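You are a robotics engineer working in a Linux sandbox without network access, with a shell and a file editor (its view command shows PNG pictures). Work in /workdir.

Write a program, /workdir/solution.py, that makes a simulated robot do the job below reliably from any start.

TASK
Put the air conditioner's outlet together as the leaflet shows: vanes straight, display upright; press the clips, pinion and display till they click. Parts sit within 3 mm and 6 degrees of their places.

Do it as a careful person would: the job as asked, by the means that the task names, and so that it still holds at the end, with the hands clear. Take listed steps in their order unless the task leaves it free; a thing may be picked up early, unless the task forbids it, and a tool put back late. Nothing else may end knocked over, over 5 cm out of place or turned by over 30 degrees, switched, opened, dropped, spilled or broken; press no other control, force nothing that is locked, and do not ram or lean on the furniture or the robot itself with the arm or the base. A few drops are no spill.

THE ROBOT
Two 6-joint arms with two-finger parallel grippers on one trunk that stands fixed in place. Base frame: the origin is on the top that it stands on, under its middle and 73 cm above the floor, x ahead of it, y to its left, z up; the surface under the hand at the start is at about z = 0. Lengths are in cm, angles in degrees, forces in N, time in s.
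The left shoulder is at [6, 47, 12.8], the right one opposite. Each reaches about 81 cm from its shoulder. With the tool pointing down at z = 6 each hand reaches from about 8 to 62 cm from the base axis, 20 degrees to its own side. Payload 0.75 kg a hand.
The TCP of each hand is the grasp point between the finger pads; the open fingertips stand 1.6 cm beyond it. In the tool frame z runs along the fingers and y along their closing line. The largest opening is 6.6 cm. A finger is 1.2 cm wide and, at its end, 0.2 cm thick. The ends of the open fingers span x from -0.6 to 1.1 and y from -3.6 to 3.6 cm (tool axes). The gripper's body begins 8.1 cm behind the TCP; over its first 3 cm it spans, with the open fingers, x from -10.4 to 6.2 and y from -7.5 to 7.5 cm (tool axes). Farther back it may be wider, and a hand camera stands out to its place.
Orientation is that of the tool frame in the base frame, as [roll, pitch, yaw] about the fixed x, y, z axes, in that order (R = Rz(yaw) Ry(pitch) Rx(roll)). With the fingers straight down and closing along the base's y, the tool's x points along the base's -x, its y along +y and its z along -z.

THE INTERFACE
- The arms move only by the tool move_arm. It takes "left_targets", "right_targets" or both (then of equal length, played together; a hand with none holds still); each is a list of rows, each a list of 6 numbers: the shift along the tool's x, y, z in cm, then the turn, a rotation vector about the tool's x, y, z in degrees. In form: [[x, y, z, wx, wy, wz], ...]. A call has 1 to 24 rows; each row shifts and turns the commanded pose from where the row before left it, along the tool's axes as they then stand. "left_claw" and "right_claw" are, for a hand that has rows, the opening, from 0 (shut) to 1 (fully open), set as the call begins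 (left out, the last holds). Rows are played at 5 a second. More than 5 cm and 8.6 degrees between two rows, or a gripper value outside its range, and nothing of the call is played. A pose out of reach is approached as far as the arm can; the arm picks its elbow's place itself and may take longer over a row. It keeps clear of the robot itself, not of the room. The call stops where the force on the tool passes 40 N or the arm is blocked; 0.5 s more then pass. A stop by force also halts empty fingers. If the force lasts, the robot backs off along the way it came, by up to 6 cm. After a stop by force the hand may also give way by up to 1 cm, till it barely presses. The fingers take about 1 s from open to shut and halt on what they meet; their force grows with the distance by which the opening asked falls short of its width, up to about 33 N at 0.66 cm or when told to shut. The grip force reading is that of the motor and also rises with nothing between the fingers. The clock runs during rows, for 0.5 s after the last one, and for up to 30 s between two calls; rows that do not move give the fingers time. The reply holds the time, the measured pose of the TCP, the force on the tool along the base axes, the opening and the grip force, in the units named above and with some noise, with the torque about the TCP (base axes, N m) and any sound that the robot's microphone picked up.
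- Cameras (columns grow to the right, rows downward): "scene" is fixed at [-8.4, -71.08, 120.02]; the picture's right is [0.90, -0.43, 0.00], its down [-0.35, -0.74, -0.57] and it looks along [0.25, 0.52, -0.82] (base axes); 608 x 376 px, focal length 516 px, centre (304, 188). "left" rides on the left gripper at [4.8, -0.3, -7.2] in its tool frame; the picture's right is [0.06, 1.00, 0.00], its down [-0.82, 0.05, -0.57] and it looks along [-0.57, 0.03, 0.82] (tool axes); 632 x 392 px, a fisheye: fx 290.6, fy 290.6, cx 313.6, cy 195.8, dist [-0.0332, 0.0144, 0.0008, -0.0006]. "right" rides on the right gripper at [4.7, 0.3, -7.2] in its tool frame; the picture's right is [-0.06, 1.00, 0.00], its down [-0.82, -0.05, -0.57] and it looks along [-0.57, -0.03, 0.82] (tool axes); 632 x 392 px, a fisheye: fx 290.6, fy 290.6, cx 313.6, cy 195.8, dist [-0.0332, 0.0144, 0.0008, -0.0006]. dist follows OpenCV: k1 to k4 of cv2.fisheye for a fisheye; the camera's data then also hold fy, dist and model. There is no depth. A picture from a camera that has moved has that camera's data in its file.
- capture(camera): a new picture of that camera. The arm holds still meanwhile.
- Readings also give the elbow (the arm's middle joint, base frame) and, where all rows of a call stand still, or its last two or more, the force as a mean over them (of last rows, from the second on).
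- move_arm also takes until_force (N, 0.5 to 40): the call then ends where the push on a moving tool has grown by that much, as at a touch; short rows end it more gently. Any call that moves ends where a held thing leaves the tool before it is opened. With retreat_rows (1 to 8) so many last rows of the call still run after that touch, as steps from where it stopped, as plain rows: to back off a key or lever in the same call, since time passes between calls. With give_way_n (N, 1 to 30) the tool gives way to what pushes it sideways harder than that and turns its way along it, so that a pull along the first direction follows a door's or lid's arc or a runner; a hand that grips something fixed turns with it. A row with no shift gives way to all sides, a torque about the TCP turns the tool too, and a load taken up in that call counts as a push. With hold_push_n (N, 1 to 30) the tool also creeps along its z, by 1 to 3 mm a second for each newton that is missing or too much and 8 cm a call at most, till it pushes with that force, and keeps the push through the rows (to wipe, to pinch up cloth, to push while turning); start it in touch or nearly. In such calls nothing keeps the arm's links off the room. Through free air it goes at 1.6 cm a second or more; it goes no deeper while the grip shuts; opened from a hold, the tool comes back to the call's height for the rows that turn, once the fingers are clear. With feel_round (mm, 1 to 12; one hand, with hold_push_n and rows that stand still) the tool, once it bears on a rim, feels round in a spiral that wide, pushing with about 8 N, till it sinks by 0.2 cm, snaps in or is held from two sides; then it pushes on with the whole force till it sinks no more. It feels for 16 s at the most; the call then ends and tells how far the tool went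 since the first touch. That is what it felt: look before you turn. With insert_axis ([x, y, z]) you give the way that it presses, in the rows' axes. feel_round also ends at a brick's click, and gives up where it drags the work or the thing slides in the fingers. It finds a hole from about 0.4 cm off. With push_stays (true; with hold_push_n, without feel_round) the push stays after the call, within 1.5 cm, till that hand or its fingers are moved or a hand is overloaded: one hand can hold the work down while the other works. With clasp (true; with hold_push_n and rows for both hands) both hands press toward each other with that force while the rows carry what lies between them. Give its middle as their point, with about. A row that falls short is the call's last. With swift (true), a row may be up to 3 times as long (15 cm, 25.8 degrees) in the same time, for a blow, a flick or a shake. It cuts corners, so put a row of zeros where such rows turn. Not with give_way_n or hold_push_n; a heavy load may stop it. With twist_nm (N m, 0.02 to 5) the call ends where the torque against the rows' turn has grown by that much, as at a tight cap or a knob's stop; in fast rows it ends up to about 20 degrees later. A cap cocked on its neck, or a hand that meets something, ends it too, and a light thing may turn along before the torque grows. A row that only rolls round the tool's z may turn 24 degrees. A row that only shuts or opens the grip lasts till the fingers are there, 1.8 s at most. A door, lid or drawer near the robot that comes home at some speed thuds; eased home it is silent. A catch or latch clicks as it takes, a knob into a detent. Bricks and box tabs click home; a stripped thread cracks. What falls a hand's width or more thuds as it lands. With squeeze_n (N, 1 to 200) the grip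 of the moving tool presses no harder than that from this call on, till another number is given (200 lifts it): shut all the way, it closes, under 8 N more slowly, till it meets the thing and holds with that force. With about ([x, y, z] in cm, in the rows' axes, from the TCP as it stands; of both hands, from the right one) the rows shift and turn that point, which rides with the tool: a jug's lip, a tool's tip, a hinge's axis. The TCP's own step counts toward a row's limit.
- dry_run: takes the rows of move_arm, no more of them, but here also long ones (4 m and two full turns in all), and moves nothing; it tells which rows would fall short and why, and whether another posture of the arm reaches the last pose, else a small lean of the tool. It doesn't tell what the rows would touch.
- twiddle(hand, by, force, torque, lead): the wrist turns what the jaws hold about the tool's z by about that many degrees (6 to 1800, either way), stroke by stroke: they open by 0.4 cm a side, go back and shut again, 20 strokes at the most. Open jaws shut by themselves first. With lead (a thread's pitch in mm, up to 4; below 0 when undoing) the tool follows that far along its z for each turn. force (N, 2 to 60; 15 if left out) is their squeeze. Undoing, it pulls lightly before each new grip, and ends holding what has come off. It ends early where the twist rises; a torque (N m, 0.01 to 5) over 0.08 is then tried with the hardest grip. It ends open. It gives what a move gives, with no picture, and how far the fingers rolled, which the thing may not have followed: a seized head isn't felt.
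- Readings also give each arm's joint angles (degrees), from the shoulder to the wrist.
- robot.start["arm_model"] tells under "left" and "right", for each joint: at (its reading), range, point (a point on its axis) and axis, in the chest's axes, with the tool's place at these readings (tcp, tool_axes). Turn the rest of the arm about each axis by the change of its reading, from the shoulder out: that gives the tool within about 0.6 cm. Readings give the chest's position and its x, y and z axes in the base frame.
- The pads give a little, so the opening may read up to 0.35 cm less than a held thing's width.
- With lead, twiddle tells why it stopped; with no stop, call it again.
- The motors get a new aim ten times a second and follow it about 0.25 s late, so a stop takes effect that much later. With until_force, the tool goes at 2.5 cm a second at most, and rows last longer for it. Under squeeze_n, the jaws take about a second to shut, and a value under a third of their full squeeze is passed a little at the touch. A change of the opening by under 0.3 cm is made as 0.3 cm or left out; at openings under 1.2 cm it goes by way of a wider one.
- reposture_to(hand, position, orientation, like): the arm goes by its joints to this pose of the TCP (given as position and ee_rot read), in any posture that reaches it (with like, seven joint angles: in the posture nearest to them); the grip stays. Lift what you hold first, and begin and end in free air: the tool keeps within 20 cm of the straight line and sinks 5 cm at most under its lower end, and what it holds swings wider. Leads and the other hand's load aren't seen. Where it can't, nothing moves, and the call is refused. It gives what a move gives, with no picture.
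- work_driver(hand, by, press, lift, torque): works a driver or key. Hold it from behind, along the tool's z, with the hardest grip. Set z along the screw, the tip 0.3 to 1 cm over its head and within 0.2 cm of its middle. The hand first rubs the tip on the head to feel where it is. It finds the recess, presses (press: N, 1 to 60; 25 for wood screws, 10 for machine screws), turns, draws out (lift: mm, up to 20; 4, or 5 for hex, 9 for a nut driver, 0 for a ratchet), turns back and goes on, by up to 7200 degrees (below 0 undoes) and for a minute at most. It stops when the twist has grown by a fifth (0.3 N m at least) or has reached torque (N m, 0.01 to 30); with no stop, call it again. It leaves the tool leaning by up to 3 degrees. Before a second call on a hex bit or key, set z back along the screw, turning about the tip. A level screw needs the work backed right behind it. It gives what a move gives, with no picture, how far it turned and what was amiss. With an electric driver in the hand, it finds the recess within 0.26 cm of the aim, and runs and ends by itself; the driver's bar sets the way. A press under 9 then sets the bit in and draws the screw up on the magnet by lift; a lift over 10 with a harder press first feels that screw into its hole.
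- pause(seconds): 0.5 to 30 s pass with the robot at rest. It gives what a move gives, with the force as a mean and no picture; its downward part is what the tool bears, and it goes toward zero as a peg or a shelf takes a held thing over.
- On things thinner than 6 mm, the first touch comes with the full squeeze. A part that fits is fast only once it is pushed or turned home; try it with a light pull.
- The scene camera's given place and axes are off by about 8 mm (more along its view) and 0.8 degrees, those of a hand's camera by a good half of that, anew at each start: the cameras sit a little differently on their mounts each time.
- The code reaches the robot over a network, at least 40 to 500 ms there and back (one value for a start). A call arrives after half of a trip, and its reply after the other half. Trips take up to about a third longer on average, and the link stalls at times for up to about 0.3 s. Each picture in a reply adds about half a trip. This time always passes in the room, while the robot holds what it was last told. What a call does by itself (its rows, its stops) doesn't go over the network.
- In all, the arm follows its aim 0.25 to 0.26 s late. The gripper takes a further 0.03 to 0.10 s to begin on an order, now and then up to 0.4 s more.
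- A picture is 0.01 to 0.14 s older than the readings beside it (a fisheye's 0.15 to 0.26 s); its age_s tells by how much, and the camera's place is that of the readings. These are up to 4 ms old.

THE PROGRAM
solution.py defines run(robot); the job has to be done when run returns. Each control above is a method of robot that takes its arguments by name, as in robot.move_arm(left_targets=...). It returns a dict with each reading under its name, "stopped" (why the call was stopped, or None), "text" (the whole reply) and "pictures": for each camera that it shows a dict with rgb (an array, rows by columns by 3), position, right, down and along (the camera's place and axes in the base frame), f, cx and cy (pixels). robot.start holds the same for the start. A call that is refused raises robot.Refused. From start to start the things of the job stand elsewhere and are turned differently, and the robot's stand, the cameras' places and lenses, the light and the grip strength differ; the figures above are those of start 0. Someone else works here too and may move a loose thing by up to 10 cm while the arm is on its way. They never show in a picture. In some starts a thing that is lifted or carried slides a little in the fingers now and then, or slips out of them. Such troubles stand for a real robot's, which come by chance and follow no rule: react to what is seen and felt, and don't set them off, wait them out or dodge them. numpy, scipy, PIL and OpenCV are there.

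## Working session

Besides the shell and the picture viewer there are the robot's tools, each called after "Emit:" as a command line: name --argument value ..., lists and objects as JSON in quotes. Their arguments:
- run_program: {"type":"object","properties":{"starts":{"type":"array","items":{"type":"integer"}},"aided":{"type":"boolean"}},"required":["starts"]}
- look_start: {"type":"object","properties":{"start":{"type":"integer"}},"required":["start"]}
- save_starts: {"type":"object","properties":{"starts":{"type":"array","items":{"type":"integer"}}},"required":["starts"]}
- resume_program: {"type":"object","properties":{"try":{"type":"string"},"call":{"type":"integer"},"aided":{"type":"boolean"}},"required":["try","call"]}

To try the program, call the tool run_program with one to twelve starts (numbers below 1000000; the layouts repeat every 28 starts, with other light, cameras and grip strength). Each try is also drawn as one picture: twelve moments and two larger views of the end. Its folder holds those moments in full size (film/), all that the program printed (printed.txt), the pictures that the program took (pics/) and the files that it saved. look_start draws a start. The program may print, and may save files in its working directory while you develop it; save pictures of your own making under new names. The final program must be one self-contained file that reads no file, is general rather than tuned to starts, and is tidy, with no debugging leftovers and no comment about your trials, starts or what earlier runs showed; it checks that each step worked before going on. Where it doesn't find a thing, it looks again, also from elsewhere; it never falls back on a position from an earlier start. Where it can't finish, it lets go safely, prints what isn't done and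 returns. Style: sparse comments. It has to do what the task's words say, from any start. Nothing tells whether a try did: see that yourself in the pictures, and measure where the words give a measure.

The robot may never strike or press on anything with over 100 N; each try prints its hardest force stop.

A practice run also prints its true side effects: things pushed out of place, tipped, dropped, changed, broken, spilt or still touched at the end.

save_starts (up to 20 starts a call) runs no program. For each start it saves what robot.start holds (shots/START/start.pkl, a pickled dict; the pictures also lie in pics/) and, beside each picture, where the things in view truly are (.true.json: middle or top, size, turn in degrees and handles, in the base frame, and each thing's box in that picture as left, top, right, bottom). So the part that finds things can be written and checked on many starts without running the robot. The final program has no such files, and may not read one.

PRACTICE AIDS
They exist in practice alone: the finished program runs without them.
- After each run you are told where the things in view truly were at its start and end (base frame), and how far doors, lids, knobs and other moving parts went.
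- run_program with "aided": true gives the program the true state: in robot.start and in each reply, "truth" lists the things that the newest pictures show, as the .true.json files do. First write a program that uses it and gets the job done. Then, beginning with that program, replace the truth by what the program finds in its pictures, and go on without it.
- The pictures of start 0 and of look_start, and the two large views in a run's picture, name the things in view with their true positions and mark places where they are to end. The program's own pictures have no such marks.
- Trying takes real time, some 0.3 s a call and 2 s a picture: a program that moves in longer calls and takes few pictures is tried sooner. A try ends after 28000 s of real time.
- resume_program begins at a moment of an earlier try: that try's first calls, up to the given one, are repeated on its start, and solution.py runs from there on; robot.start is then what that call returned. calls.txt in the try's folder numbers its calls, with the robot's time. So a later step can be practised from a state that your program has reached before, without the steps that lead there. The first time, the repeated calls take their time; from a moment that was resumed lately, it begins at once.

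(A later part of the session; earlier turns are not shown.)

```bash
cd /workdir; cat src/c_vision.py src/d_find.py
```

```text
# ---------------------------------------------------------------- pictures and edge fitting

class View:
    """A picture with the pose of its camera."""

    def __init__(self, picture, pose):
        self.rgb = np.asarray(picture['rgb'])
        self.image = cv2.GaussianBlur(self.rgb.astype(np.float32), (0, 0), .6)
        self.focal = np.array([picture['f'], picture['fy']])
        self.centre = np.array([picture['cx'], picture['cy']])
        self.dist = np.array(picture['dist'])
        self.pose = pose
        self.size = np.array(self.rgb.shape[1::-1])
        self.covers = []
        self._slopes = None

    @property
    def eye(self):
        return self.pose[:3, 3]

    def bend(self, t):
        k, t = self.dist, t * t
        return 1 + t * (k[0] + t * (k[1] + t * (k[2] + t * k[3])))

    def project(self, points):
        back = inv(self.pose)
        x, y, z = back[:3, :3] @ np.reshape(points, (-1, 3)).T + back[:3, 3:]
        r = np.sqrt(x * x + y * y) + 1e-12
        t = np.arctan2(r, z)
        pixels = self.centre[:, None] + self.focal[:, None] * (t * self.bend(t) / r) * (x, y)
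        return pixels.T.reshape(*np.shape(points)[:-1], 2)

    def rays(self, pixels):
        p = (np.asarray(pixels, float) - self.centre) / self.focal
        r = np.hypot(p[..., 0], p[..., 1]) + 1e-12
        t = r
        for _ in range(5):
            t = r / self.bend(t)
        return np.concatenate([p * (np.sin(t) / r)[..., None], np.cos(t)[..., None]], -1) @ self.pose[:3, :3].T

    def on_plane(self, pixels, z=0.0):
        d = self.rays(pixels)
        return self.eye + d * ((z - self.eye[2]) / np.minimum(d[..., 2], -1e-3))[..., None]

    def inside(self, pixels, margin=3):
        ok = ((pixels > margin) & (pixels < self.size - 1 - margin)).all(-1)
        return ok & (norm(pixels - self.centre, axis=-1) < self.size[0] / 2 - 8 - margin)

    def sample(self, pixels, image=None):
        p = pixels.astype(np.float32)
        flat = p.reshape(-1, 2)
        pad = np.zeros((1000 - len(flat) % 1000, 2), np.float32)
        image = self.image if image is None else image
        out = cv2.remap(image, np.vstack([flat, pad]).reshape(-1, 1000, 2), None, cv2.INTER_LINEAR,
                        borderMode=cv2.BORDER_REPLICATE)
        return out.reshape(-1, *image.shape[2:])[:len(flat)].reshape(p.shape[:-1] + image.shape[2:])

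    def slopes(self, pixels):
        """Colour gradients, relative to the brightness round about."""
        if self._slopes is None:
            soft = cv2.GaussianBlur(self.image, (0, 0), 1.0)
            level = cv2.GaussianBlur(self.image.mean(2), (0, 0), 2.0)[..., None] + 25
            self._slopes = [cv2.Sobel(soft, cv2.CV_32F, dx, 1 - dx) / level / 2 for dx in (1, 0)]
        return [self.sample(pixels, s) for s in self._slopes]


def camera_pose(picture):
    T = move(picture['position'])
    T[:3, :3] = Rotation.from_matrix(np.array([picture['right'], picture['down'], picture['along']]).T).as_matrix()
    return T


class Outline:
    """The edges of some bodies that a view should show, with the contrast expected across each."""

    def __init__(self, view, bodies, others=(), limit=2500):
        parts = []
        for k, body in enumerate(bodies):
            s = body.shape
            look = apply(inv(body.pose), view.eye) - s.points
            f1, f2 = (look * s.n1).sum(1) > 0, (look * s.n2).sum(1) > 0
            i = np.flatnonzero(np.where(s.soft, f1 != f2, f1 | f2) & s.outer)
            parts.append((apply(body.pose, s.points[i]), s.tangents[i] @ body.pose[:3, :3].T, np.full(len(i), k), i))
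        points, tangents, owner, index = (np.concatenate(column) for column in zip(*parts))
        pixels = view.project(points)
        along = view.project(points + .01 * tangents) - pixels
        reach = norm(points - view.eye, axis=1)
        keep = np.flatnonzero(view.inside(pixels) & (norm(along, axis=1) * reach > .003 * view.focal[0]))
        keep = keep[::1 + len(keep) // limit]
        points, pixels, reach = points[keep], pixels[keep], reach[keep]
        normals = unit(along[keep])[:, ::-1] * (1, -1)
        scene = [*bodies, *others]
        n = len(keep)
        rays = view.rays(np.vstack([pixels, pixels + 1.2 * normals, pixels - 1.2 * normals]))
        depth, which, colour = cast(view.eye, rays, scene)
        depth, colour = depth.reshape(3, n), colour.reshape(3, n, 3)
        contrast = colour[1] - colour[2]
        step = np.clip(depth[2] - depth[1], -.8, .8)
        plain = norm(contrast, axis=1) < 8
        contrast[plain] = (colour[1] * np.where(abs(step) > .45, .1 * step, 0)[:, None])[plain]
        level = (colour[1] + colour[2]).mean(1) / 2 + 25
        good = (depth[0] > reach - .06) & (norm(contrast, axis=1) > 3) & (depth[1:].min(0) > reach - 1.2)
        covers = [c for c in view.covers if not any(c is b for b in bodies)]
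        if covers:
            wide = view.rays(np.vstack([pixels + 4 * normals, pixels - 4 * normals]))
            far, hit, _ = cast(view.eye, wide, covers)
            good &= ~((hit >= 0) & (far < np.tile(reach, 2) + .3)).reshape(2, n).any(0)
        self.view = view
        self.points, self.normals, self.pixels = points[good], normals[good], pixels[good]
        self.contrast, self.strength = unit(contrast[good]), (norm(contrast, axis=1) / level)[good]
        self.owner, self.index = owner[keep][good], index[keep][good]
        self.weight = np.clip(self.strength / .5, .3, 1)
        self.leeway = 1.2 + bodies[0].shape.rough * view.focal[0] / norm(bodies[0].middle - view.eye)

    def __len__(self):
        return len(self.points)

    def agreement(self, motions, most=200):
        """How well the picture's gradients follow the outline under each of many motions."""
        i = slice(None, None, 1 + len(self) // most)
        moved = self.points[i] @ motions[:, :3, :3].transpose(0, 2, 1) + motions[:, None, :3, 3]
        gx, gy = self.view.slopes(self.view.project(moved))
        gx, gy = dot(gx, self.contrast[i]), dot(gy, self.contrast[i])
        nx, ny = self.normals[i].T
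        across = np.maximum(gx * nx + gy * ny - .7 * abs(gx * ny - gy * nx), 0)
        return across / (across + .05 + .3 * np.minimum(self.strength[i], 1)) @ self.weight[i] / self.weight[i].sum()

    def candidates(self, span):
        """Up to three likely places of each edge along its normal: offsets (px) and qualities."""
        s = np.arange(-span - 1.5, span + 1.51, .5)
        profile = self.view.sample(self.pixels[:, None] + s[:, None] * self.normals[:, None])
        line, light = dot(profile, self.contrast[:, None]), dot(profile, np.ones(3) / 3)
        rise = line[:, 4:] - line[:, :-4]
        level = (light[:, 4:] + light[:, :-4]) / 2 + 25
        a, b, c = rise[:, :-2], rise[:, 1:-1], rise[:, 2:]
        relative = np.maximum(b - 2.5, 0) / level[:, 1:-1]
        quality = relative / (relative + .03 + .2 * np.minimum(self.strength, 1)[:, None]) * ((b >= a) & (b > c))
        offset = s[3:-3] + np.clip(.25 * (a - c) / np.minimum(a - 2 * b + c, -1e-6), -.25, .25)
        best = np.argsort(-quality, axis=1)[:, :3]
        return np.take_along_axis(offset, best, 1), np.take_along_axis(quality, best, 1)

    def match(self, found, shift, sigma):
        """Residuals to the most likely candidates, and their weights."""
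        offset, quality = found
        miss = offset - shift[:, None]
        likely = quality / (1 + (miss / sigma) ** 2) ** 2
        rows, best = np.arange(len(miss)), likely.argmax(1)
        return miss[rows, best], likely[rows, best] * self.weight

    def sensitivity(self, about):
        """Pixels along each normal per cm and per degree of a motion round `about`."""
        g = np.stack([((self.view.project(self.points + .001 * e) - self.pixels) * self.normals).sum(1) / .001
                      for e in (X, Y, Z)], 1)
        return np.hstack([g, np.radians(np.cross(self.points - about, g))])

    def support(self, behind=()):
        """The share of the outline that the picture bears out; the edges of the bodies `behind` count for little."""
        if len(self) < 8:
            return 0.0
        offset, quality = self.candidates(self.leeway + .8)
        weight = self.weight
        if behind:
            one, other = (cast(self.view.eye, self.view.rays(self.pixels + k * self.normals), behind)[2] for k in (-4, 4))
            weight = np.where(norm(one - other, axis=1) > 20, .1 * weight, weight)
        return float((np.minimum(quality / .55, 1) * (abs(offset) < self.leeway)).max(1) @ weight / weight.sum())


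def spread(pose, shift, tilt):
    """Covariance of a motion, from deviations (cm, degrees) along the axes of `pose`."""
    A = np.zeros((6, 6))
    A[:3, :3] = pose[:3, :3] * shift
    A[3:, 3:] = pose[:3, :3] * tilt
    return A @ A.T


def fit(view, bodies, about, cov, others=(), tries=0, spans=(7, 4, 2.5)):
    """The common motion of `bodies`, round `about` with prior `cov`, that lays their edges on the picture's.

    Returns the motion, the share of the outline borne out, and the covariance that is left.
    """
    def outline(v):
        D = nudge(v, about)
        return Outline(view, [Body(b.shape, D @ b.pose) for b in bodies], others)

    def refine(v):
        info = prior
        for span in spans:
            lines = outline(v)
            if len(lines) < 12:
                return 0.0, v, prior
            found, J, step = lines.candidates(span), lines.sensitivity(about + v[:3]), np.zeros(6)
            trust = min(.5, 150 / len(lines))
            for sigma in np.linspace(span * .6, span * .3, 4):
                miss, w = lines.match(found, J @ step, sigma)
                info = (J.T * w * trust) @ J + prior
                step += np.linalg.solve(info, J.T @ (w * trust * miss) - prior @ (v + step))
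            v = gap(np.eye(4), nudge(step, about + v[:3]) @ nudge(v, about), about)
        return outline(v).support(), v, info

    prior = np.linalg.inv(cov)
    starts = [np.zeros(6)]
    lines = outline(starts[0]) if tries else ()
    if len(lines) >= 12:
        rng = np.random.default_rng(len(lines))
        root, pool = np.linalg.cholesky(cov), np.zeros((1, 6))
        for scale in (1.0, .35, .15):
            pool = np.vstack([pool, np.repeat(pool, 480 // len(pool), 0) + scale * rng.normal(size=(480, 6)) @ root.T])
            score = lines.agreement(nudges(pool, about)) - .002 * ((pool @ prior) * pool).sum(1)
            pool = pool[np.argsort(-score)[:12]]
        starts += list(pool[:3 * tries:3])
    support, v, info = max(map(refine, starts), key=lambda r: r[0] - .002 * r[1] @ prior @ r[1])
    return nudge(v, about), support, np.linalg.inv(info)


# ---------------------------------------------------------------- finding things by colour

def tones(rgb):
    """Redness, blueness and brightness, on a log scale."""
    c = np.log(np.asarray(rgb, np.float32) + 6)
    return np.stack([c[..., 0] - c[..., 1], c[..., 2] - c[..., 1], c[..., 1]], -1)


def likeness(seen, expected):
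    hue = np.sqrt(dot(expected[..., :2], expected))
    off = seen - expected
    along = dot(off[..., :2], expected) / (hue + .05)
    loose = .055 + .08 * hue + .1 * np.clip(4 - expected[..., 2], 0, 1)
    d = (off[..., 0] ** 2 + off[..., 1] ** 2 - .75 * along ** 2) / loose ** 2 + (off[..., 2] / .3) ** 2
    return 1 / (1 + (d / 6) ** 2)


GRID = np.stack(np.meshgrid(np.arange(-6, 66, .5), np.arange(-57, 54, .5), [0]), -1)[:, :, 0]


def rectangle(field, half, yaws):
    """The pose of the rectangle that best covers the positive part of a field over the table."""
    n = int(norm(half) + 4)
    spots = np.stack(np.meshgrid(*[np.arange(-n, n + .1, .5)] * 2, [0]), -1)[:, :, 0]
    best = []
    for yaw in yaws:
        outside = (abs(spots @ turn(Z, yaw)[:3, :2]) - half).max(-1)
        kernel = np.where(outside < 0, 1, -1.0 * (outside < 2.5))
        score = cv2.filter2D(field.astype(np.float32), -1, kernel, borderType=cv2.BORDER_CONSTANT)
        best.append((score.max(), move(GRID.reshape(-1, 3)[score.argmax()]) @ turn(Z, yaw)))
    return max(best, key=lambda b: b[0])[1]


def overhead(finders, colour, height):
    """Over the table: 1 where the pictures show this colour, -1 where they show bare table."""
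    total, count = 0, .01
    for finder in finders:
        pixels = finder.view.project(GRID + height * Z)
        seen = finder.view.sample(pixels, finder.maps)
        weight = finder.view.sample(pixels, finder.weight) * finder.view.inside(pixels)
        total = total + weight * (likeness(seen[..., :3], tones(colour)) * (1 - seen[..., 3]) - seen[..., 3])
        count = count + weight
    return total / count


class Finder:
    """Looks in one view for things that stand out from the table and the housing."""

    def __init__(self, view, tint, housing, known):
        self.view, self.known, self.rng = view, [housing, *known], np.random.default_rng(0)
        self.pixels = np.stack(np.meshgrid(*[np.arange(0., n, 2) for n in view.size]), -1)
        rays = view.rays(self.pixels.reshape(-1, 2))
        depth, which, colour = cast(view.eye, rays, self.known + view.covers)
        spot = (view.eye + rays * depth[:, None]).reshape(*self.pixels.shape[:2], 3)
        which, shade = which.reshape(spot.shape[:2]), tones(colour)[:, 2].reshape(spot.shape[:2])
        seen = tones(view.image) - tint
        coarse = seen[::2, ::2]
        near = view.inside(self.pixels, 4) & (norm(spot - view.eye, axis=-1) < 55) & \
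            (spot[..., :2] > GRID[0, 0, :2] - 2).all(-1) & (spot[..., :2] < GRID[-1, -1, :2] + 2).all(-1)
        table = near & (which < 0) & (coarse[..., 0] - coarse[..., 1] > .2)
        floor = near & (which == 0) & (abs(shade - tones(FLOOR)[2]) < .001)
        levels = np.r_[coarse[table, 2] - tones(TABLE)[2], coarse[floor, 2] - tones(FLOOR)[2], 0]
        seen[..., 2] -= np.median(levels)

        def full(mask):
            return cv2.resize(mask.astype(np.float32), tuple(view.size), interpolation=cv2.INTER_NEAREST)

        def shrunk(mask, n):
            return cv2.erode(mask.astype(np.uint8), np.ones((n, n), np.uint8)) > 0

        red, blue, bright = np.moveaxis(seen - (0, 0, tones(TABLE)[2]), -1, 0)
        d = (np.minimum(red - blue - .3 + .25 * np.clip(bright, 0, .5), 0) / .06) ** 2 + (np.minimum(red + blue + .03, 0) / .04) ** 2 \
            + (np.maximum(bright - .35, 0) / .15) ** 2 + (np.minimum(bright + .6, 0) / .2) ** 2
        usual = 1 / (1 + (d / 4) ** 2)
        if floor.sum() > 50:
            level = np.where(floor, coarse[..., 2], np.median(coarse[floor, 2]))
            level = full(cv2.medianBlur(np.clip(level * 40, 0, 255).astype(np.uint8), 25)) / 40
            d = ((seen[..., 2] - level) / .1) ** 2 + (norm(seen[..., :2] - tones(FLOOR)[:2], axis=-1) / .08) ** 2
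            usual = np.where(full(floor) > 0, 1 / (1 + (d / 4) ** 2), usual)
        self.open = shrunk(near & (which < 0), 3) | shrunk(floor, 3)
        self.ground = np.where(floor, spot[..., 2], 0)
        self.maps = np.dstack([seen, usual]).astype(np.float32)
        self.weight = full(self.open)

    def score(self, shape, poses, most=120):
        """For each pose, the share of the shape's outline that is filled with its colours, less that which is not."""
        points, normals, colours, areas = (a[:most] for a in shape.skin)
        turns = poses[:, :3, :3].transpose(0, 2, 1)
        points, normals = points @ turns + poses[:, None, :3, 3], normals @ turns
        look = self.view.eye - points
        shown = np.maximum(dot(look, normals), 0) * areas / dot(look, look) ** 1.5
        pixels = self.view.project(points)
        seen = self.view.sample(pixels, self.maps)
        like = likeness(seen[..., :3], tones(shaded(colours, normals[..., 2])))
        gain = ((like * (2 - seen[..., 3]) - 1) * shown * self.view.sample(pixels, self.weight)).sum(1)
        return gain / shown.sum(1) ** .5 / shown.sum(1).mean() ** .5

    def patches(self, shape, around, reach):
        """Groups of pixels that have the shape's colours and are unlike their surroundings."""
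        coarse = self.maps[::2, ::2]
        _, _, colours, areas = shape.skin
        kinds = [c for c in np.unique(colours, axis=0) if areas[(colours == c).all(1)].sum() > .1 * areas.sum()]
        like = np.max([likeness(coarse[..., :3], tones(shaded(c, np.array(up)))) for c in kinds for up in (0, 1)], 0)
        mask = (like * (1 - coarse[..., 3]) > .5) & self.open
        if around is not None:
            mask &= norm(self.view.on_plane(self.pixels, around[2]) - around, axis=-1) < reach
        count, labels = cv2.connectedComponents(cv2.dilate(mask.astype(np.uint8), np.ones((2, 2), np.uint8)))
        sizes = np.bincount(labels[mask], minlength=count)
        return [np.argwhere(mask & (labels == k)) for k in np.argsort(-sizes)[:10] if sizes[k] >= 6]

    def guesses(self, shape, stances, patch, n, prop):
        rng, (poses, odds) = self.rng, stances
        v = np.c_[np.zeros((n, 5)), rng.uniform(-180, 180, n)]
        poses = nudges(v, 0 * X) @ poses[rng.choice(len(poses), n, p=odds)]
        if prop:
            lean = np.c_[np.zeros((n, 3)), rng.normal(0, prop, (n, 2)), np.zeros(n)] * (rng.random((n, 1)) < .5)
            poses = nudges(lean, 0 * X) @ poses
        row, column = patch[rng.integers(len(patch), size=n)].T
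        poses[:, 2, 3] = self.ground[row, column] - (poses[:, 2, :3] @ shape.corners.T).min(1)
        points = (poses[:, :3, :3] @ shape.skin[0][rng.integers(len(shape.skin[0]), size=n), :, None])[..., 0]
        poses[:, :2, 3] = (self.view.on_plane(self.pixels[row, column], points[:, 2] + poses[:, 2, 3]) - points)[:, :2]
        return poses

    def climb(self, shape, poses, prop):
        size = np.array([.3, .3, .03 * prop, .3 * prop, .3 * prop, 25 / (1 + shape.radius)]) * (1 + shape.radius / 8)
        for scale in (1.5, 1, .7, .45, .3):
            poses = np.repeat(poses, 100 // len(poses), 0)
            v = self.rng.normal(size=(len(poses), 6)) * size * scale
            v[::10] = 0
            poses = nudges(v, poses[:, :3, :3] @ shape.centre + poses[:, :3, 3]) @ poses
            poses[:, 2, 3] -= np.minimum((poses[:, 2, :3] @ shape.corners.T).min(1) + poses[:, 2, 3], 0)
            scores = self.score(shape, poses)
            poses = poses[np.argsort(-scores)[:5]]
        return poses[0]

    def tally(self, body):
        """How well a body's colours match the picture's, and how much of it is in sight."""
        corners = self.view.project(apply(body.pose, body.shape.corners))
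        (u0, v0), (u1, v1) = corners.min(0), corners.max(0)
        pixels = np.stack(np.meshgrid(np.linspace(u0, u1, 45), np.linspace(v0, v1, 45)), -1).reshape(-1, 2)
        rays = self.view.rays(pixels)
        _, which, colour = cast(self.view.eye, rays, [body])
        pixels, rays, colour = pixels[which == 0], rays[which == 0], colour[which == 0]
        shown = self.view.inside(pixels) & (cast(self.view.eye, rays, [body, *self.known, *self.view.covers])[1] == 0)
        if shown.sum() < 10:
            return 0.0, 0.0
        return likeness(self.view.sample(pixels[shown], self.maps)[:, :3], tones(colour[shown])).mean(), shown.mean()

    def blue_bar(self, pose):
        """How blue the picture is where a display at `pose` has the bar under its digits."""
        seen = self.view.sample(self.view.project(apply(pose, DISPLAY.solids[2].centre + np.outer((-.3, 0, .3), Y))), self.maps)
        return (seen[:, 1] - seen[:, 0]).mean()

    def search(self, shape, stances, prop=0, around=None, reach=0, most=3):
        """Sightings of a shape, the best first."""
        starts = []
        for patch in self.patches(shape, around, reach):
            poses = self.guesses(shape, stances, patch, int(np.clip(4 * len(patch), 150, 800) * (1 + bool(prop))), prop)
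            scores = self.score(shape, poses, 70)
            starts.append((scores.max(), poses[np.argsort(-scores)[:10]]))
        found = []
        for _, poses in sorted(starts, key=lambda s: -s[0])[:most]:
            pose = self.climb(shape, poses, prop)
            if self.score(shape, pose[None], 400)[0] > .03:
                found.append(self.check(shape, pose, prop))
                if found[-1].merit > .25:
                    found[-1] = max(found[-1], self.check(shape, turn(Z, 180, found[-1].middle) @ found[-1].pose, prop))
        return sorted(found, reverse=True)

    def check(self, shape, pose, prop=0, shift=.25, seated=False):
        """Fits a shape near a pose, and says how well the picture bears it out."""
        cov = spread(np.eye(4), [shift, shift, .1 + .05 * prop], [1 + .2 * prop, 1 + .2 * prop, 2 + 15 / shape.radius])
        D, support, _ = fit(self.view, [Body(shape, pose)], apply(pose, shape.centre), cov, self.known, 1 + 3 * (shift > .6), (4, 2.5))
        body = Body(shape, D @ pose)
        if shape is DISPLAY:
            body.pose = max(body.pose, body.pose @ HALF_TURN[0], key=self.blue_bar)
        match, shown = self.tally(body)
        sunk = 0 if seated else min(lowest([body]), clearance([body], self.known[:1]))
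        return Sighting(body, support * match * min(1, shown / .6) * np.clip(1.6 + 2 * sunk, .5, 1), shown)


class Sighting:
    def __init__(self, body, merit, shown):
        self.pose, self.middle, self.merit, self.shown = body.pose, body.middle, merit, shown

    def __lt__(self, other):
        return self.merit < other.merit
```

```bash
cd /workdir; cat src/e_arm.py src/f_bench.py
```

```text
# ---------------------------------------------------------------- one arm

STILL = [0.0] * 6


class Trouble(Exception):
    """A step has failed. `blame` is what it costs to try it the same way again."""

    def __init__(self, text, blame=3):
        super().__init__(text)
        self.blame = blame


class Arm:
    """An arm with soft joints. `pose` is where the tool truly is, as far as the pictures have told."""

    OPEN = 6.6

    def __init__(self, robot, side):
        self.robot, self.side = robot, side
        model = robot.start['arm_model'][side]
        points = np.array(model['point'])
        self.sign = np.sign(model['axis'][0][2])
        self.shoulder = points[1] + robot.start['chest position']
        self.upper, self.fore = norm(points[3] - points[1]), norm(points[5] - points[3])
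        self.hand = norm(model['tcp'] - points[5])
        self.crook = angle(points[3] - points[1], Z) * np.sign(
            np.cross(Z, points[3] - points[1]) @ model['axis'][1]) - model['at'][1]
        self.limits = np.delete(np.array(model['range'], float), 2, 0)
        self.fixes, self.offsets, self.learnt = [], np.zeros(6), None
        self.held, self.grip, self.support, self.tints = None, None, None, []
        self.drags, self.clicks = [6.0], 0
        self.read(robot.start)
        self.aim = self.q + self.slack(self.q).mean(0)
        self.mount = inv(self.chain(self.q)[0]) @ camera_pose(robot.start['pictures'][side])

    # kinematics

    def chain(self, q):
        """The tool's pose for joint angles q, and a point and an axis for each joint."""
        s, c = self.sign, np.radians(self.crook)
        links = [(Z * s, (0, 0, 0)), (Y, (self.upper * np.sin(c), 0, self.upper * np.cos(c))), (Y, (0, 0, 0)),
                 (Z * s, (0, 0, self.fore)), (Y, (0, 0, 0)), (Z * s, (0, 0, self.hand))]
        turns = Rotation.from_rotvec([axis * a for (axis, _), a in zip(links, q)], degrees=True).as_matrix()
        R, p, joints = np.eye(3), self.shoulder, []
        for (axis, link), step in zip(links, turns):
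            joints.append((p, R @ axis))
            R = R @ step
            p = p + R @ link
        T = move(p)
        T[:3, :3] = R
        return T, np.array(joints)

    def solve(self, T):
        """Joint angles for a pose, or for each of a stack of poses."""
        x, y, z = (T[..., :3, 3] - self.hand * T[..., :3, 2] - self.shoulder).T
        r, bearing = np.hypot(x, y), heading((x, y))
        far = np.clip(np.hypot(r, z), 8, self.upper + self.fore - .01)
        lean = np.arctan2(r, z) - np.arccos(np.minimum((self.upper ** 2 + far ** 2 - self.fore ** 2) / (2 * self.upper * far), 1))
        fore = np.degrees(np.arctan2(r - self.upper * np.sin(lean), z - self.upper * np.cos(lean)))
        M = (Rotation.from_euler('ZY', np.transpose([bearing, fore]), degrees=True).inv().as_matrix() @ T[..., :3, :3]).T
        lift = np.degrees(lean) - self.crook
        return np.transpose([self.sign * bearing, lift, fore - lift, self.sign * heading(M[2]),
                             np.degrees(np.arccos(np.clip(M[2, 2], -1, 1))), self.sign * heading((-M[0, 2], M[1, 2]))])

    def jacobian(self, q, about):
        joints = self.chain(q)[1]
        return np.vstack([np.radians(np.cross(joints[:, 1], about - joints[:, 0])).T, joints[:, 1].T])

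    # what the readings miss: joint offsets, sag, a base offset and a smooth remainder

    DEVIATION = np.array([2, 1.2, 1.2, 2.5, 2, 2.5] + [.6] * 4 + [1.2, 1.2, .1] + [.05] * 3 + [.3] * 3)
    REMAINDER = np.diag([.08] * 3 + [.2] * 3) ** 2

    def features(self, q):
        T, joints = self.chain(q + self.offsets)
        J = self.jacobian(q + self.offsets, T[:3, 3])
        lever = np.cross(T[:3, 3] - 11 * T[:3, 2] - joints[1:5, 0], -Z)
        sag = (lever * joints[1:5, 1]).sum(1) / (50, 30, 9, 9)
        return T, np.hstack([J, J[:, 1:5] * sag, np.eye(6)[:, :3], np.kron(np.eye(2), T[:3, :3])]) * self.DEVIATION

    def likeness(self, q):
        return np.exp(-((np.array([fix[0] for fix in self.fixes]) - q) ** 2).sum(1) / (2 * 25 ** 2))

    def learn(self, pose, cov):
        """Takes in that the tool is now at `pose`."""
        noise = cov + np.diag([.012] * 3 + [.04] * 3) ** 2
        apart = [fix for fix in self.fixes if abs(fix[0] - self.q).max() > 2.5]
        self.fixes = apart[:6] + apart[6:][-34:] + [(self.q, pose, noise)]
        self.digest()

    def digest(self):
        for _ in range(2 if len(self.fixes) < 8 else 1):
            if self.learnt:
                self.offsets = self.learnt[3][:6]
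            poses, A = zip(*(self.features(fix[0]) for fix in self.fixes))
            A = np.vstack(A)
            y = np.concatenate([gap(T, fix[1]) for T, fix in zip(poses, self.fixes)])
            y += A[:, :6] @ (self.offsets / self.DEVIATION[:6])
            K = A @ A.T + np.kron([self.likeness(fix[0]) for fix in self.fixes], self.REMAINDER)
            K = np.linalg.inv(K + block_diag(*[fix[2] for fix in self.fixes]))
            self.learnt = A, K, K @ y, A.T @ K @ y * self.DEVIATION
        self.pose = self.predict(self.q)

    def predict(self, q, doubt=False):
        T, a = self.features(q)
        cov = a @ a.T + self.REMAINDER
        if self.learnt:
            A, K, weights, _ = self.learnt
            k = a @ A.T + np.kron(self.likeness(q), self.REMAINDER)
            T = nudge(k @ weights - a[:, :6] @ (self.offsets / self.DEVIATION[:6]), T[:3, 3]) @ T
            cov = cov - k @ K @ k.T
        return cov if doubt else T

    def joints_for(self, T):
        q = self.solve(T) - self.offsets
        for _ in range(2):
            q = self.solve(T @ inv(self.predict(q)) @ self.chain(q)[0])
        return q

    def in_range(self, q, margin=0):
        lo = np.maximum(self.limits[:, 0] + 5, (-180, -180, 30, -110, 18, -180))
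        hi = np.minimum(self.limits[:, 1] - 5, (180, 180, 165, 110, 180, 180))
        return ((q > lo + margin) & (q < hi - margin)).all(-1)

    def strain(self, poses):
        """How awkward it is to come down to each of these poses."""
        q, above = (self.solve(move(rise * Z) @ poses) - self.offsets for rise in (0, 5))
        reach = norm(poses[:, :2, 3] - self.shoulder[:2], axis=1)
        cost = (q[:, 5] / 110) ** 2 + (q[:, 3] / 60) ** 2 + np.maximum(abs(q[:, 2] - 97) - 37, 0) / 6 + (reach / 58) ** 4
        return np.where(self.in_range(q, 4) & self.in_range(above, 4), cost, np.inf)

    def bearing(self, point):
        return heading(point[:2] - self.shoulder[:2])

    # moving

    def read(self, reply):
        self.reply = reply
        heard = ' '.join(line for line in reply.get('text', '').splitlines() if line.startswith('heard'))
        self.clicks += 'snap' in heard or 'click' in heard
        T = move(reply[self.side + '_position'])
        T[:3, :3] = Rotation.from_euler('xyz', reply[self.side + '_ee_rot'], degrees=True).as_matrix()
        q = np.delete(np.array(reply[self.side + '_joint angles'], float), 2)
        F = self.chain(q)[0]
        scale = np.repeat([.01, .06], 3)
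        J = self.jacobian(q, F[:3, 3]) / scale[:, None]
        self.q = q + np.linalg.solve(J.T @ J + np.eye(6) / .06 ** 2, J.T @ (gap(F, T) / scale))
        self.pose = self.predict(self.q)
        self.width = reply[self.side + '_gripper_width']
        self.force = np.array(reply.get(self.side + '_mean force', reply[self.side + '_ft_force']), float)
        self.moment = np.array(reply[self.side + '_moment'], float)

    def slack(self, q):
        """How far each joint's aim lies from it while its angle shrinks, and while it grows."""
        reach = self.upper * np.sin(np.radians(q[1] + self.crook)) + self.fore * np.sin(np.radians(q[1] + q[2]))
        return np.array([[-.08, -.038 * reach, -.66, -.08, -.1, -.05], [.08, -.007 * reach, 0, .08, .1, .05]])

    def rows(self, poses, pace=1.0):
        rows = []
        for A, B in zip(poses, poses[1:]):
            D = inv(A) @ B
            n = int(max(norm(D[:3, 3]) / 4.9, norm(rotvec(D)) / 8.5) / pace) + 1
            for i in range(n):
                shift = turn(rotvec(D), -i / n)[:3, :3] @ D[:3, 3] / n
                rows.append([float(v) for v in (*shift, *rotvec(D) / n)])
        return rows

    def send(self, rows, aim, free=True, **options):
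        """Plays rows that end at the joint aims `aim`. Returns why they stopped, if they did."""
        for i in range(0, len(rows), 24):
            self.read(self.robot.move_arm(**{self.side + '_targets': rows[i:i + 24]}, **options))
            if self.reply['stopped']:
                self.aim = self.q
                return self.reply['stopped']
        self.aim = self.q + np.clip(aim - self.q, *self.slack(self.q) + [[-.3], [.3]]) if free else aim

    def play(self, path, pace=1.0, **options):
        """Follows a list of joint angles, taking up each joint's slack."""
        aims, last = [self.aim], self.q
        lag = np.clip(self.aim - self.q, *self.slack(self.q))
        for q in path:
            lag = np.clip(lag + 8 * (q - last), *self.slack(q))
            aims.append(q + lag)
            last = q
        return self.send(self.rows([self.chain(q)[0] for q in aims], pace) + [STILL], aims[-1], **options)

    def line(self, T, step=1.0, start=None):
        """Joint angles along the straight way to T."""
        start = self.pose if start is None else start
        v = gap(start, T)
        n = int(max(norm(v[:3]) / step, norm(v[3:]) / (3 * step))) + 1
        return [self.joints_for(nudge(v * (i + 1) / n, start[:3, 3]) @ start) for i in range(n)]

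    def shift(self, v, about, free=False):
        """Moves the aim, wherever it is, by the six numbers v."""
        aim = self.aim + self.joints_for(nudge(np.array(v, float), about) @ self.pose) - self.joints_for(self.pose)
        return self.send(self.rows([self.chain(q)[0] for q in (self.aim, aim)]) + [STILL] * 2, aim, free)

    @property
    def empty(self):
        return self.width < .06

    @property
    def burden(self):
        """The upward force on the tool that would account for the shoulder's torque."""
        origin, axis = self.chain(self.q)[1][1]
        lever = np.cross(axis, self.pose[:3, 3] - origin)
        return (lever @ self.force + 100 * axis @ self.moment) / lever[2]

    @property
    def push(self):
        return self.burden - np.percentile(self.drags[-60:], 70)

    def steer(self, T, point=PAD, step=.2, gain=.7, push=None):
        """Goes up or down to T in short steps, which the joints follow closely, each correcting the course.

        With `push` it ends where it is held back by that force. Returns the height that is left.
        """
        def miss():
            return gap(self.pose, T, apply(self.pose, point))

        way = np.sign(miss()[2])
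        for _ in range(int(abs(miss()[2]) / step) + 10):
            v, before = miss(), self.q
            if way * v[2] < .04 or self.push > (push or 15):
                break
            if self.shift(np.r_[gain * v[:2], way * min(step, way * v[2] + .05), gain * v[3:]], apply(self.pose, point), not push):
                break
            if not push and ((self.q - before)[1:3] > (.15, .05)).all():
                self.drags.append(self.burden)
        return -miss()[2]

    def relax(self):
        """Takes back the push on what the tool stands on."""
        for _ in range(4):
            if self.push > 1:
                self.shift([0, 0, (self.push + 2) / 25, 0, 0, 0], self.pose[:3, 3])

    def press(self, force, floor):
        """Pushes down ever harder, up to `force` and no lower than `floor`. Says whether something clicked."""
        heard = self.clicks
        for _ in range(24):
            if self.clicks > heard or self.force[2] > force or self.pose[2, 3] < floor[2, 3]:
                break
            if self.shift([0, 0, -.12, 0, 0, 0], self.pose[:3, 3]):
                break
        return self.clicks > heard

    def rise(self, height):
        self.relax()
        return self.play(self.line(move(height * Z) @ self.pose, .5))

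    def set_fingers(self, opening, squeeze=200):
        rows = [STILL] * int(3 + abs(opening - self.width) / 1.2)
        claw = float(np.clip(opening / self.OPEN, 0, 1))
        self.send(rows, self.aim, False, squeeze_n=squeeze, **{self.side + '_claw': claw})

    def capture(self):
        self.read(self.robot.pause(seconds=.5))
        return View(self.robot.capture(camera=self.side)['pictures'][self.side], self.pose @ self.mount)


# ---------------------------------------------------------------- the bench: moving about and looking

def facing(yaw, lean=0.0):
    """Fingers down, then tipped by `lean` toward the heading `yaw`; the camera rides on the near side."""
    return turn(Z, yaw) @ turn(Y, 180 - lean)


def hand(pose, opening):
    return [Body(fingers_shape(round(opening, 2)), pose), Body(PALM, pose)]


class Bench:
    def __init__(self, robot):
        self.robot = robot
        self.left, self.right = self.arms = Arm(robot, 'left'), Arm(robot, 'right')
        self.housing = None
        self.fixtures = [Body(POLE, np.eye(4))] + [Body(ARM_BASE, move(*arm.shoulder[:2], 0)) for arm in self.arms]
        self.leaflet = Body(LEAFLET, move(42, 0, 0))
        self.parts = [Part(kind) for kind in [VANES] * 8 + [BARS, BARS, FLAPS, CLIPS, CLIPS, MOTORS, PINIONS, DISPLAYS]]
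        self.tray, self.mishaps = None, []

    def things(self, but=None):
        held = [arm.held for arm in self.arms]
        parts = [p for p in self.parts if p.pose is not None and p is not but and p not in held]
        return [*filter(None, [self.housing]), *parts, *self.fixtures, self.leaflet]

    def load(self, arm, pose=None):
        pose = arm.pose if pose is None else pose
        return [Body(arm.held.shape, pose @ arm.grip)] if arm.held else []

    def room(self, arm, pose, opening=None):
        """How far the hand at `pose`, and what it holds, stay from everything else."""
        ours = hand(pose, round(arm.width if opening is None else opening)) + self.load(arm, pose)
        return min(lowest(ours), clearance(ours, self.things(), 3.0))

    def reaches(self, arm, pose):
        q = arm.joints_for(pose)
        return arm.in_range(q) and norm(arm.predict(q)[:3, 3] - pose[:3, 3]) < .2

    def swing(self, arm, A, B):
        """Joint angles for a way round the arm's own base, from pose A to pose B."""
        def polar(T):
            q = arm.joints_for(T)
            wrist = arm.chain(q)[1][4, 0] - arm.shoulder
            return np.r_[q[0], norm(wrist[:2]), wrist[2], q[3:]], q

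        (a, qa), (b, qb) = polar(A), polar(B)
        n = int(max(abs(qa - qb).max() / 7, norm(A[:3, 3] - B[:3, 3]) / 3)) + 2
        path = []
        for t in (1 - np.cos(np.linspace(0, np.pi, n + 1)[1:])) / 4 + np.linspace(0, .5, n + 1)[1:]:
            p = a + t * (b - a)
            q = arm.solve(move(arm.shoulder + (p[1], 0, p[2] - arm.hand)) @ facing(0))
            path.append(np.r_[p[0], q[1:3], p[3:]])
        return path

    def routes(self, arm, goal):
        def raised(T, height):
            low = lowest(hand(T, round(arm.width)) + self.load(arm, T))
            return move(0, 0, max(height - low, 0)) @ T

        def drawn_in(T, reach):
            out = (T[:3, 3] - arm.shoulder) * (1, 1, 0)
            return move(unit(out) * min(reach - norm(out), 0)) @ T

        yield self.swing(arm, arm.pose, goal)
        for reach in (99, 42, 30):
            for height in (5.5, 9.5, 13):
                A, B = raised(arm.pose, height), raised(goal, height)
                stops = [A, drawn_in(A, reach), drawn_in(B, reach), B]
                legs = [self.swing(arm, a, b) for a, b in zip(stops, stops[1:]) if norm(a - b) > .01]
                yield arm.line(A, 2) + sum(legs, []) + arm.line(goal, 1.5, B)

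    def route(self, arm, goal):
        """The first way to `goal` that keeps clear of things and of the robot."""
        ends = [(T[:3, 3], self.room(arm, T)) for T in (arm.pose, goal)]

        def clear(q, share):
            T = arm.predict(q)
            wanted = min([2.5] + [room - .15 + .4 * norm(T[:2, 3] - p[:2]) for p, room in ends])
            return q[4] > 8 and self.room(arm, T) >= min(wanted, share * wanted)

        for share in (1, .5):
            for path in self.routes(arm, goal):
                if all(clear(q, share) for q in path) and self.allowed(arm, path):
                    return [a + t * (b - a) for a, b in zip([arm.q, *path], path) for t in np.arange(share, 1.1, share)]

    def follow(self, arm, path):
        if path is None:
            raise Trouble('the %s arm has no free way' % arm.side, 20)
        if arm.play(path):
            raise Trouble('the %s arm was stopped on its way' % arm.side)

    def travel(self, arm, goal, onward=None):
        """Goes to `goal`, and makes sure that the arm could go straight on to `onward`."""
        self.park(self.arms[arm is self.left])
        self.follow(arm, self.route(arm, goal))
        if onward is not None and not self.allowed(arm, arm.line(move(-.8 * Z) @ onward, 2)):
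            raise Trouble('the %s arm would meet the robot' % arm.side, 20)

    def allowed(self, arm, path):
        poses = [arm.chain(q)[0] for q in [arm.q, *path[:-1][::-(1 + len(path) // 20)][::-1], path[-1]]]
        rows = [[float(v) for v in (*D[:3, 3], *rotvec(D))] for D in (inv(A) @ B for A, B in zip(poses, poses[1:]))]
        return "robot's body" not in self.robot.dry_run(**{arm.side + '_targets': rows})['text']

    def rest(self, arm):
        return move(arm.shoulder + (24, 0, 5)) @ facing(0)

    def park(self, arm):
        if norm(arm.pose[:3, 3] - self.rest(arm)[:3, 3]) > 6:
            self.follow(arm, self.route(arm, self.rest(arm)))

    def overlook(self, arm, point, distance, yaw=None, lean=0):
        """Brings the hand to where its camera has `point` in plain view."""
        self.park(self.arms[arm is self.left])
        radial, attempts = arm.bearing(point), 0
        yaw = radial if yaw is None else yaw
        for extra, swerve in product((0, 10, 20, 30, 40), (0, 30, -30, 60, -60, 90, -90)):
            T = turn(apply(turn(Z, radial), Y), -extra) @ facing(yaw + swerve, lean)
            T = move(point - apply(T, arm.mount[:3, 3] + distance * unit((-.25, 0, 1)))) @ T
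            if attempts < 8 and self.reaches(arm, T) and self.room(arm, T) > 1.5:
                attempts += 1
                path = self.route(arm, T)
                if path:
                    return self.follow(arm, path)
        raise Trouble('the %s camera cannot be brought over (%.0f, %.0f)' % (arm.side, *point[:2]))

    def look(self, arm):
        """A picture from the hand. Where the housing shows in it, the arm learns where it truly is."""
        view = arm.capture()
        view.covers = hand(arm.pose, arm.width)[:1] + self.load(arm)
        if self.housing is None:
            return view
        others = [b for b in self.things() if b is not self.housing]
        if len(Outline(view, [self.housing], others)) > 150:
            cov = arm.predict(arm.q, doubt=True) + np.diag([.06] * 3 + [.2] * 3) ** 2
            unsure = np.trace(cov[:3, :3]) > .25 ** 2
            D, support, left = fit(view, [self.housing], arm.pose[:3, 3], cov, others, tries=4 * unsure)
            if support > (.62 if unsure else .52):
                arm.learn(inv(D) @ arm.pose, left)
                view.pose = arm.pose @ arm.mount
                view.covers = hand(arm.pose, arm.width)[:1] + self.load(arm)
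                if len(arm.tints) < 6:
                    arm.tints.append(self.tint(view))
        return view

    def tint(self, view):
        """The camera's colour cast, from how it shows the housing."""
        points = apply(self.housing.pose, HOUSING.skin[0][HOUSING.skin[1][:, 2] > .9])
        pixels = view.project(points)
        _, which, colour = cast(view.eye, unit(points - view.eye), self.things() + view.covers)
        shown = view.inside(pixels) & (which == 0)
        return np.median(tones(view.sample(pixels[shown])) - tones(colour[shown]), 0) * (1, 1, 0)

    # calibration

    def fit_mount(self, arm):
        """Finds the camera's true place on the hand from the outline of the fingers."""
        cov = spread(np.eye(4), .35, .3)
        for opening in (6.6, 4, 2, .6, 6.6):
            arm.set_fingers(opening)
            view = arm.capture()
            D, support, left = fit(view, hand(arm.pose, arm.width)[:1], view.eye, cov, tries=3)
            if support > .7:
                arm.mount, cov = inv(arm.pose) @ inv(D) @ view.pose, left + spread(np.eye(4), .01, .02)

    def spot_housing(self, view):
        """The likeliest pose of the housing: the patch of its size that is least like the table."""
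        points = GRID + Z
        pixels = view.project(points)
        colour = view.sample(pixels)
        hidden = cast(view.eye, unit(points.reshape(-1, 3) - view.eye), view.covers)[1].reshape(GRID.shape[:2]) >= 0
        warmth = (colour[..., 0] - colour[..., 2]) / (colour[..., 0] + colour[..., 2] + 10)
        seen = view.inside(pixels) & ~hidden & (colour.mean(-1) > 45) & (abs(GRID - (25, 0, 0)) < (25, 40, 1)).all(-1)
        cold, warm = np.percentile(warmth[seen], (8, 70))
        return rectangle(np.clip((cold + warm - 2 * warmth) / (warm - cold), -1, 1) * seen, (6.42, 20.2), range(-20, 21, 2))

    def find_housing(self, arm):
        for y, yaw, distance in ((0, 20, 32), (6, 35, 30), (-3, 5, 34), (3, 50, 28)):
            self.overlook(arm, np.array([24, -arm.sign * y, 0]), distance, arm.sign * yaw)
            view = arm.capture()
            view.covers = hand(arm.pose, arm.width)[:1]
            guess = self.spot_housing(view)
            D, support, left = fit(view, [Body(HOUSING, guess)], guess[:3, 3], spread(np.eye(4), [.8, .8, 1.2], [3, 3, 2]), tries=6)
            if support > .65:
                seen = D @ guess
                if self.housing is None:
                    self.housing = Body(HOUSING, move(*seen[:2, 3], 0) @ turn(Z, heading(seen[:3, 0])))
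                arm.learn(self.housing.pose @ inv(seen) @ arm.pose, spread(np.eye(4), .15, .3))
                return
        raise Trouble('the housing was not found')

    def calibrate(self, arm):
        self.fit_mount(arm)
        self.find_housing(arm)
        stations = [(8, 26, 20, 0), (16, 22, 70, 0), (16, 20, -20, 0), (12, 24, 40, 30), (5, 18, 110, 0), (0, 18, 60, 25),
                    (18, 18, 20, -20), (10, 17, 0, 0)]
        for y, distance, yaw, lean in stations:
            with suppress(Trouble):
                self.overlook(arm, apply(self.housing.pose, (0, -arm.sign * y, 0)), distance, arm.sign * yaw, lean)
                self.look(arm)
        if len(arm.fixes) < 4:
            raise Trouble('the %s arm could not be calibrated' % arm.side)

    def settle_frame(self):
        """Shifts all that is known so that the arms' bases stand where the robot says they do."""
        a, b = (arm.shoulder + arm.learnt[3][10:13] for arm in self.arms)
        told = (self.left.shoulder + self.right.shoulder) / 2
        W = move(*told[:2], 0) @ turn(Z, 90 - heading(a - b)) @ move(*-(a + b)[:2] / 2, 0)
        self.housing.pose = W @ self.housing.pose
        for arm in self.arms:
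            arm.fixes = [(q, W @ pose, noise) for q, pose, noise in arm.fixes]
            arm.digest()
```

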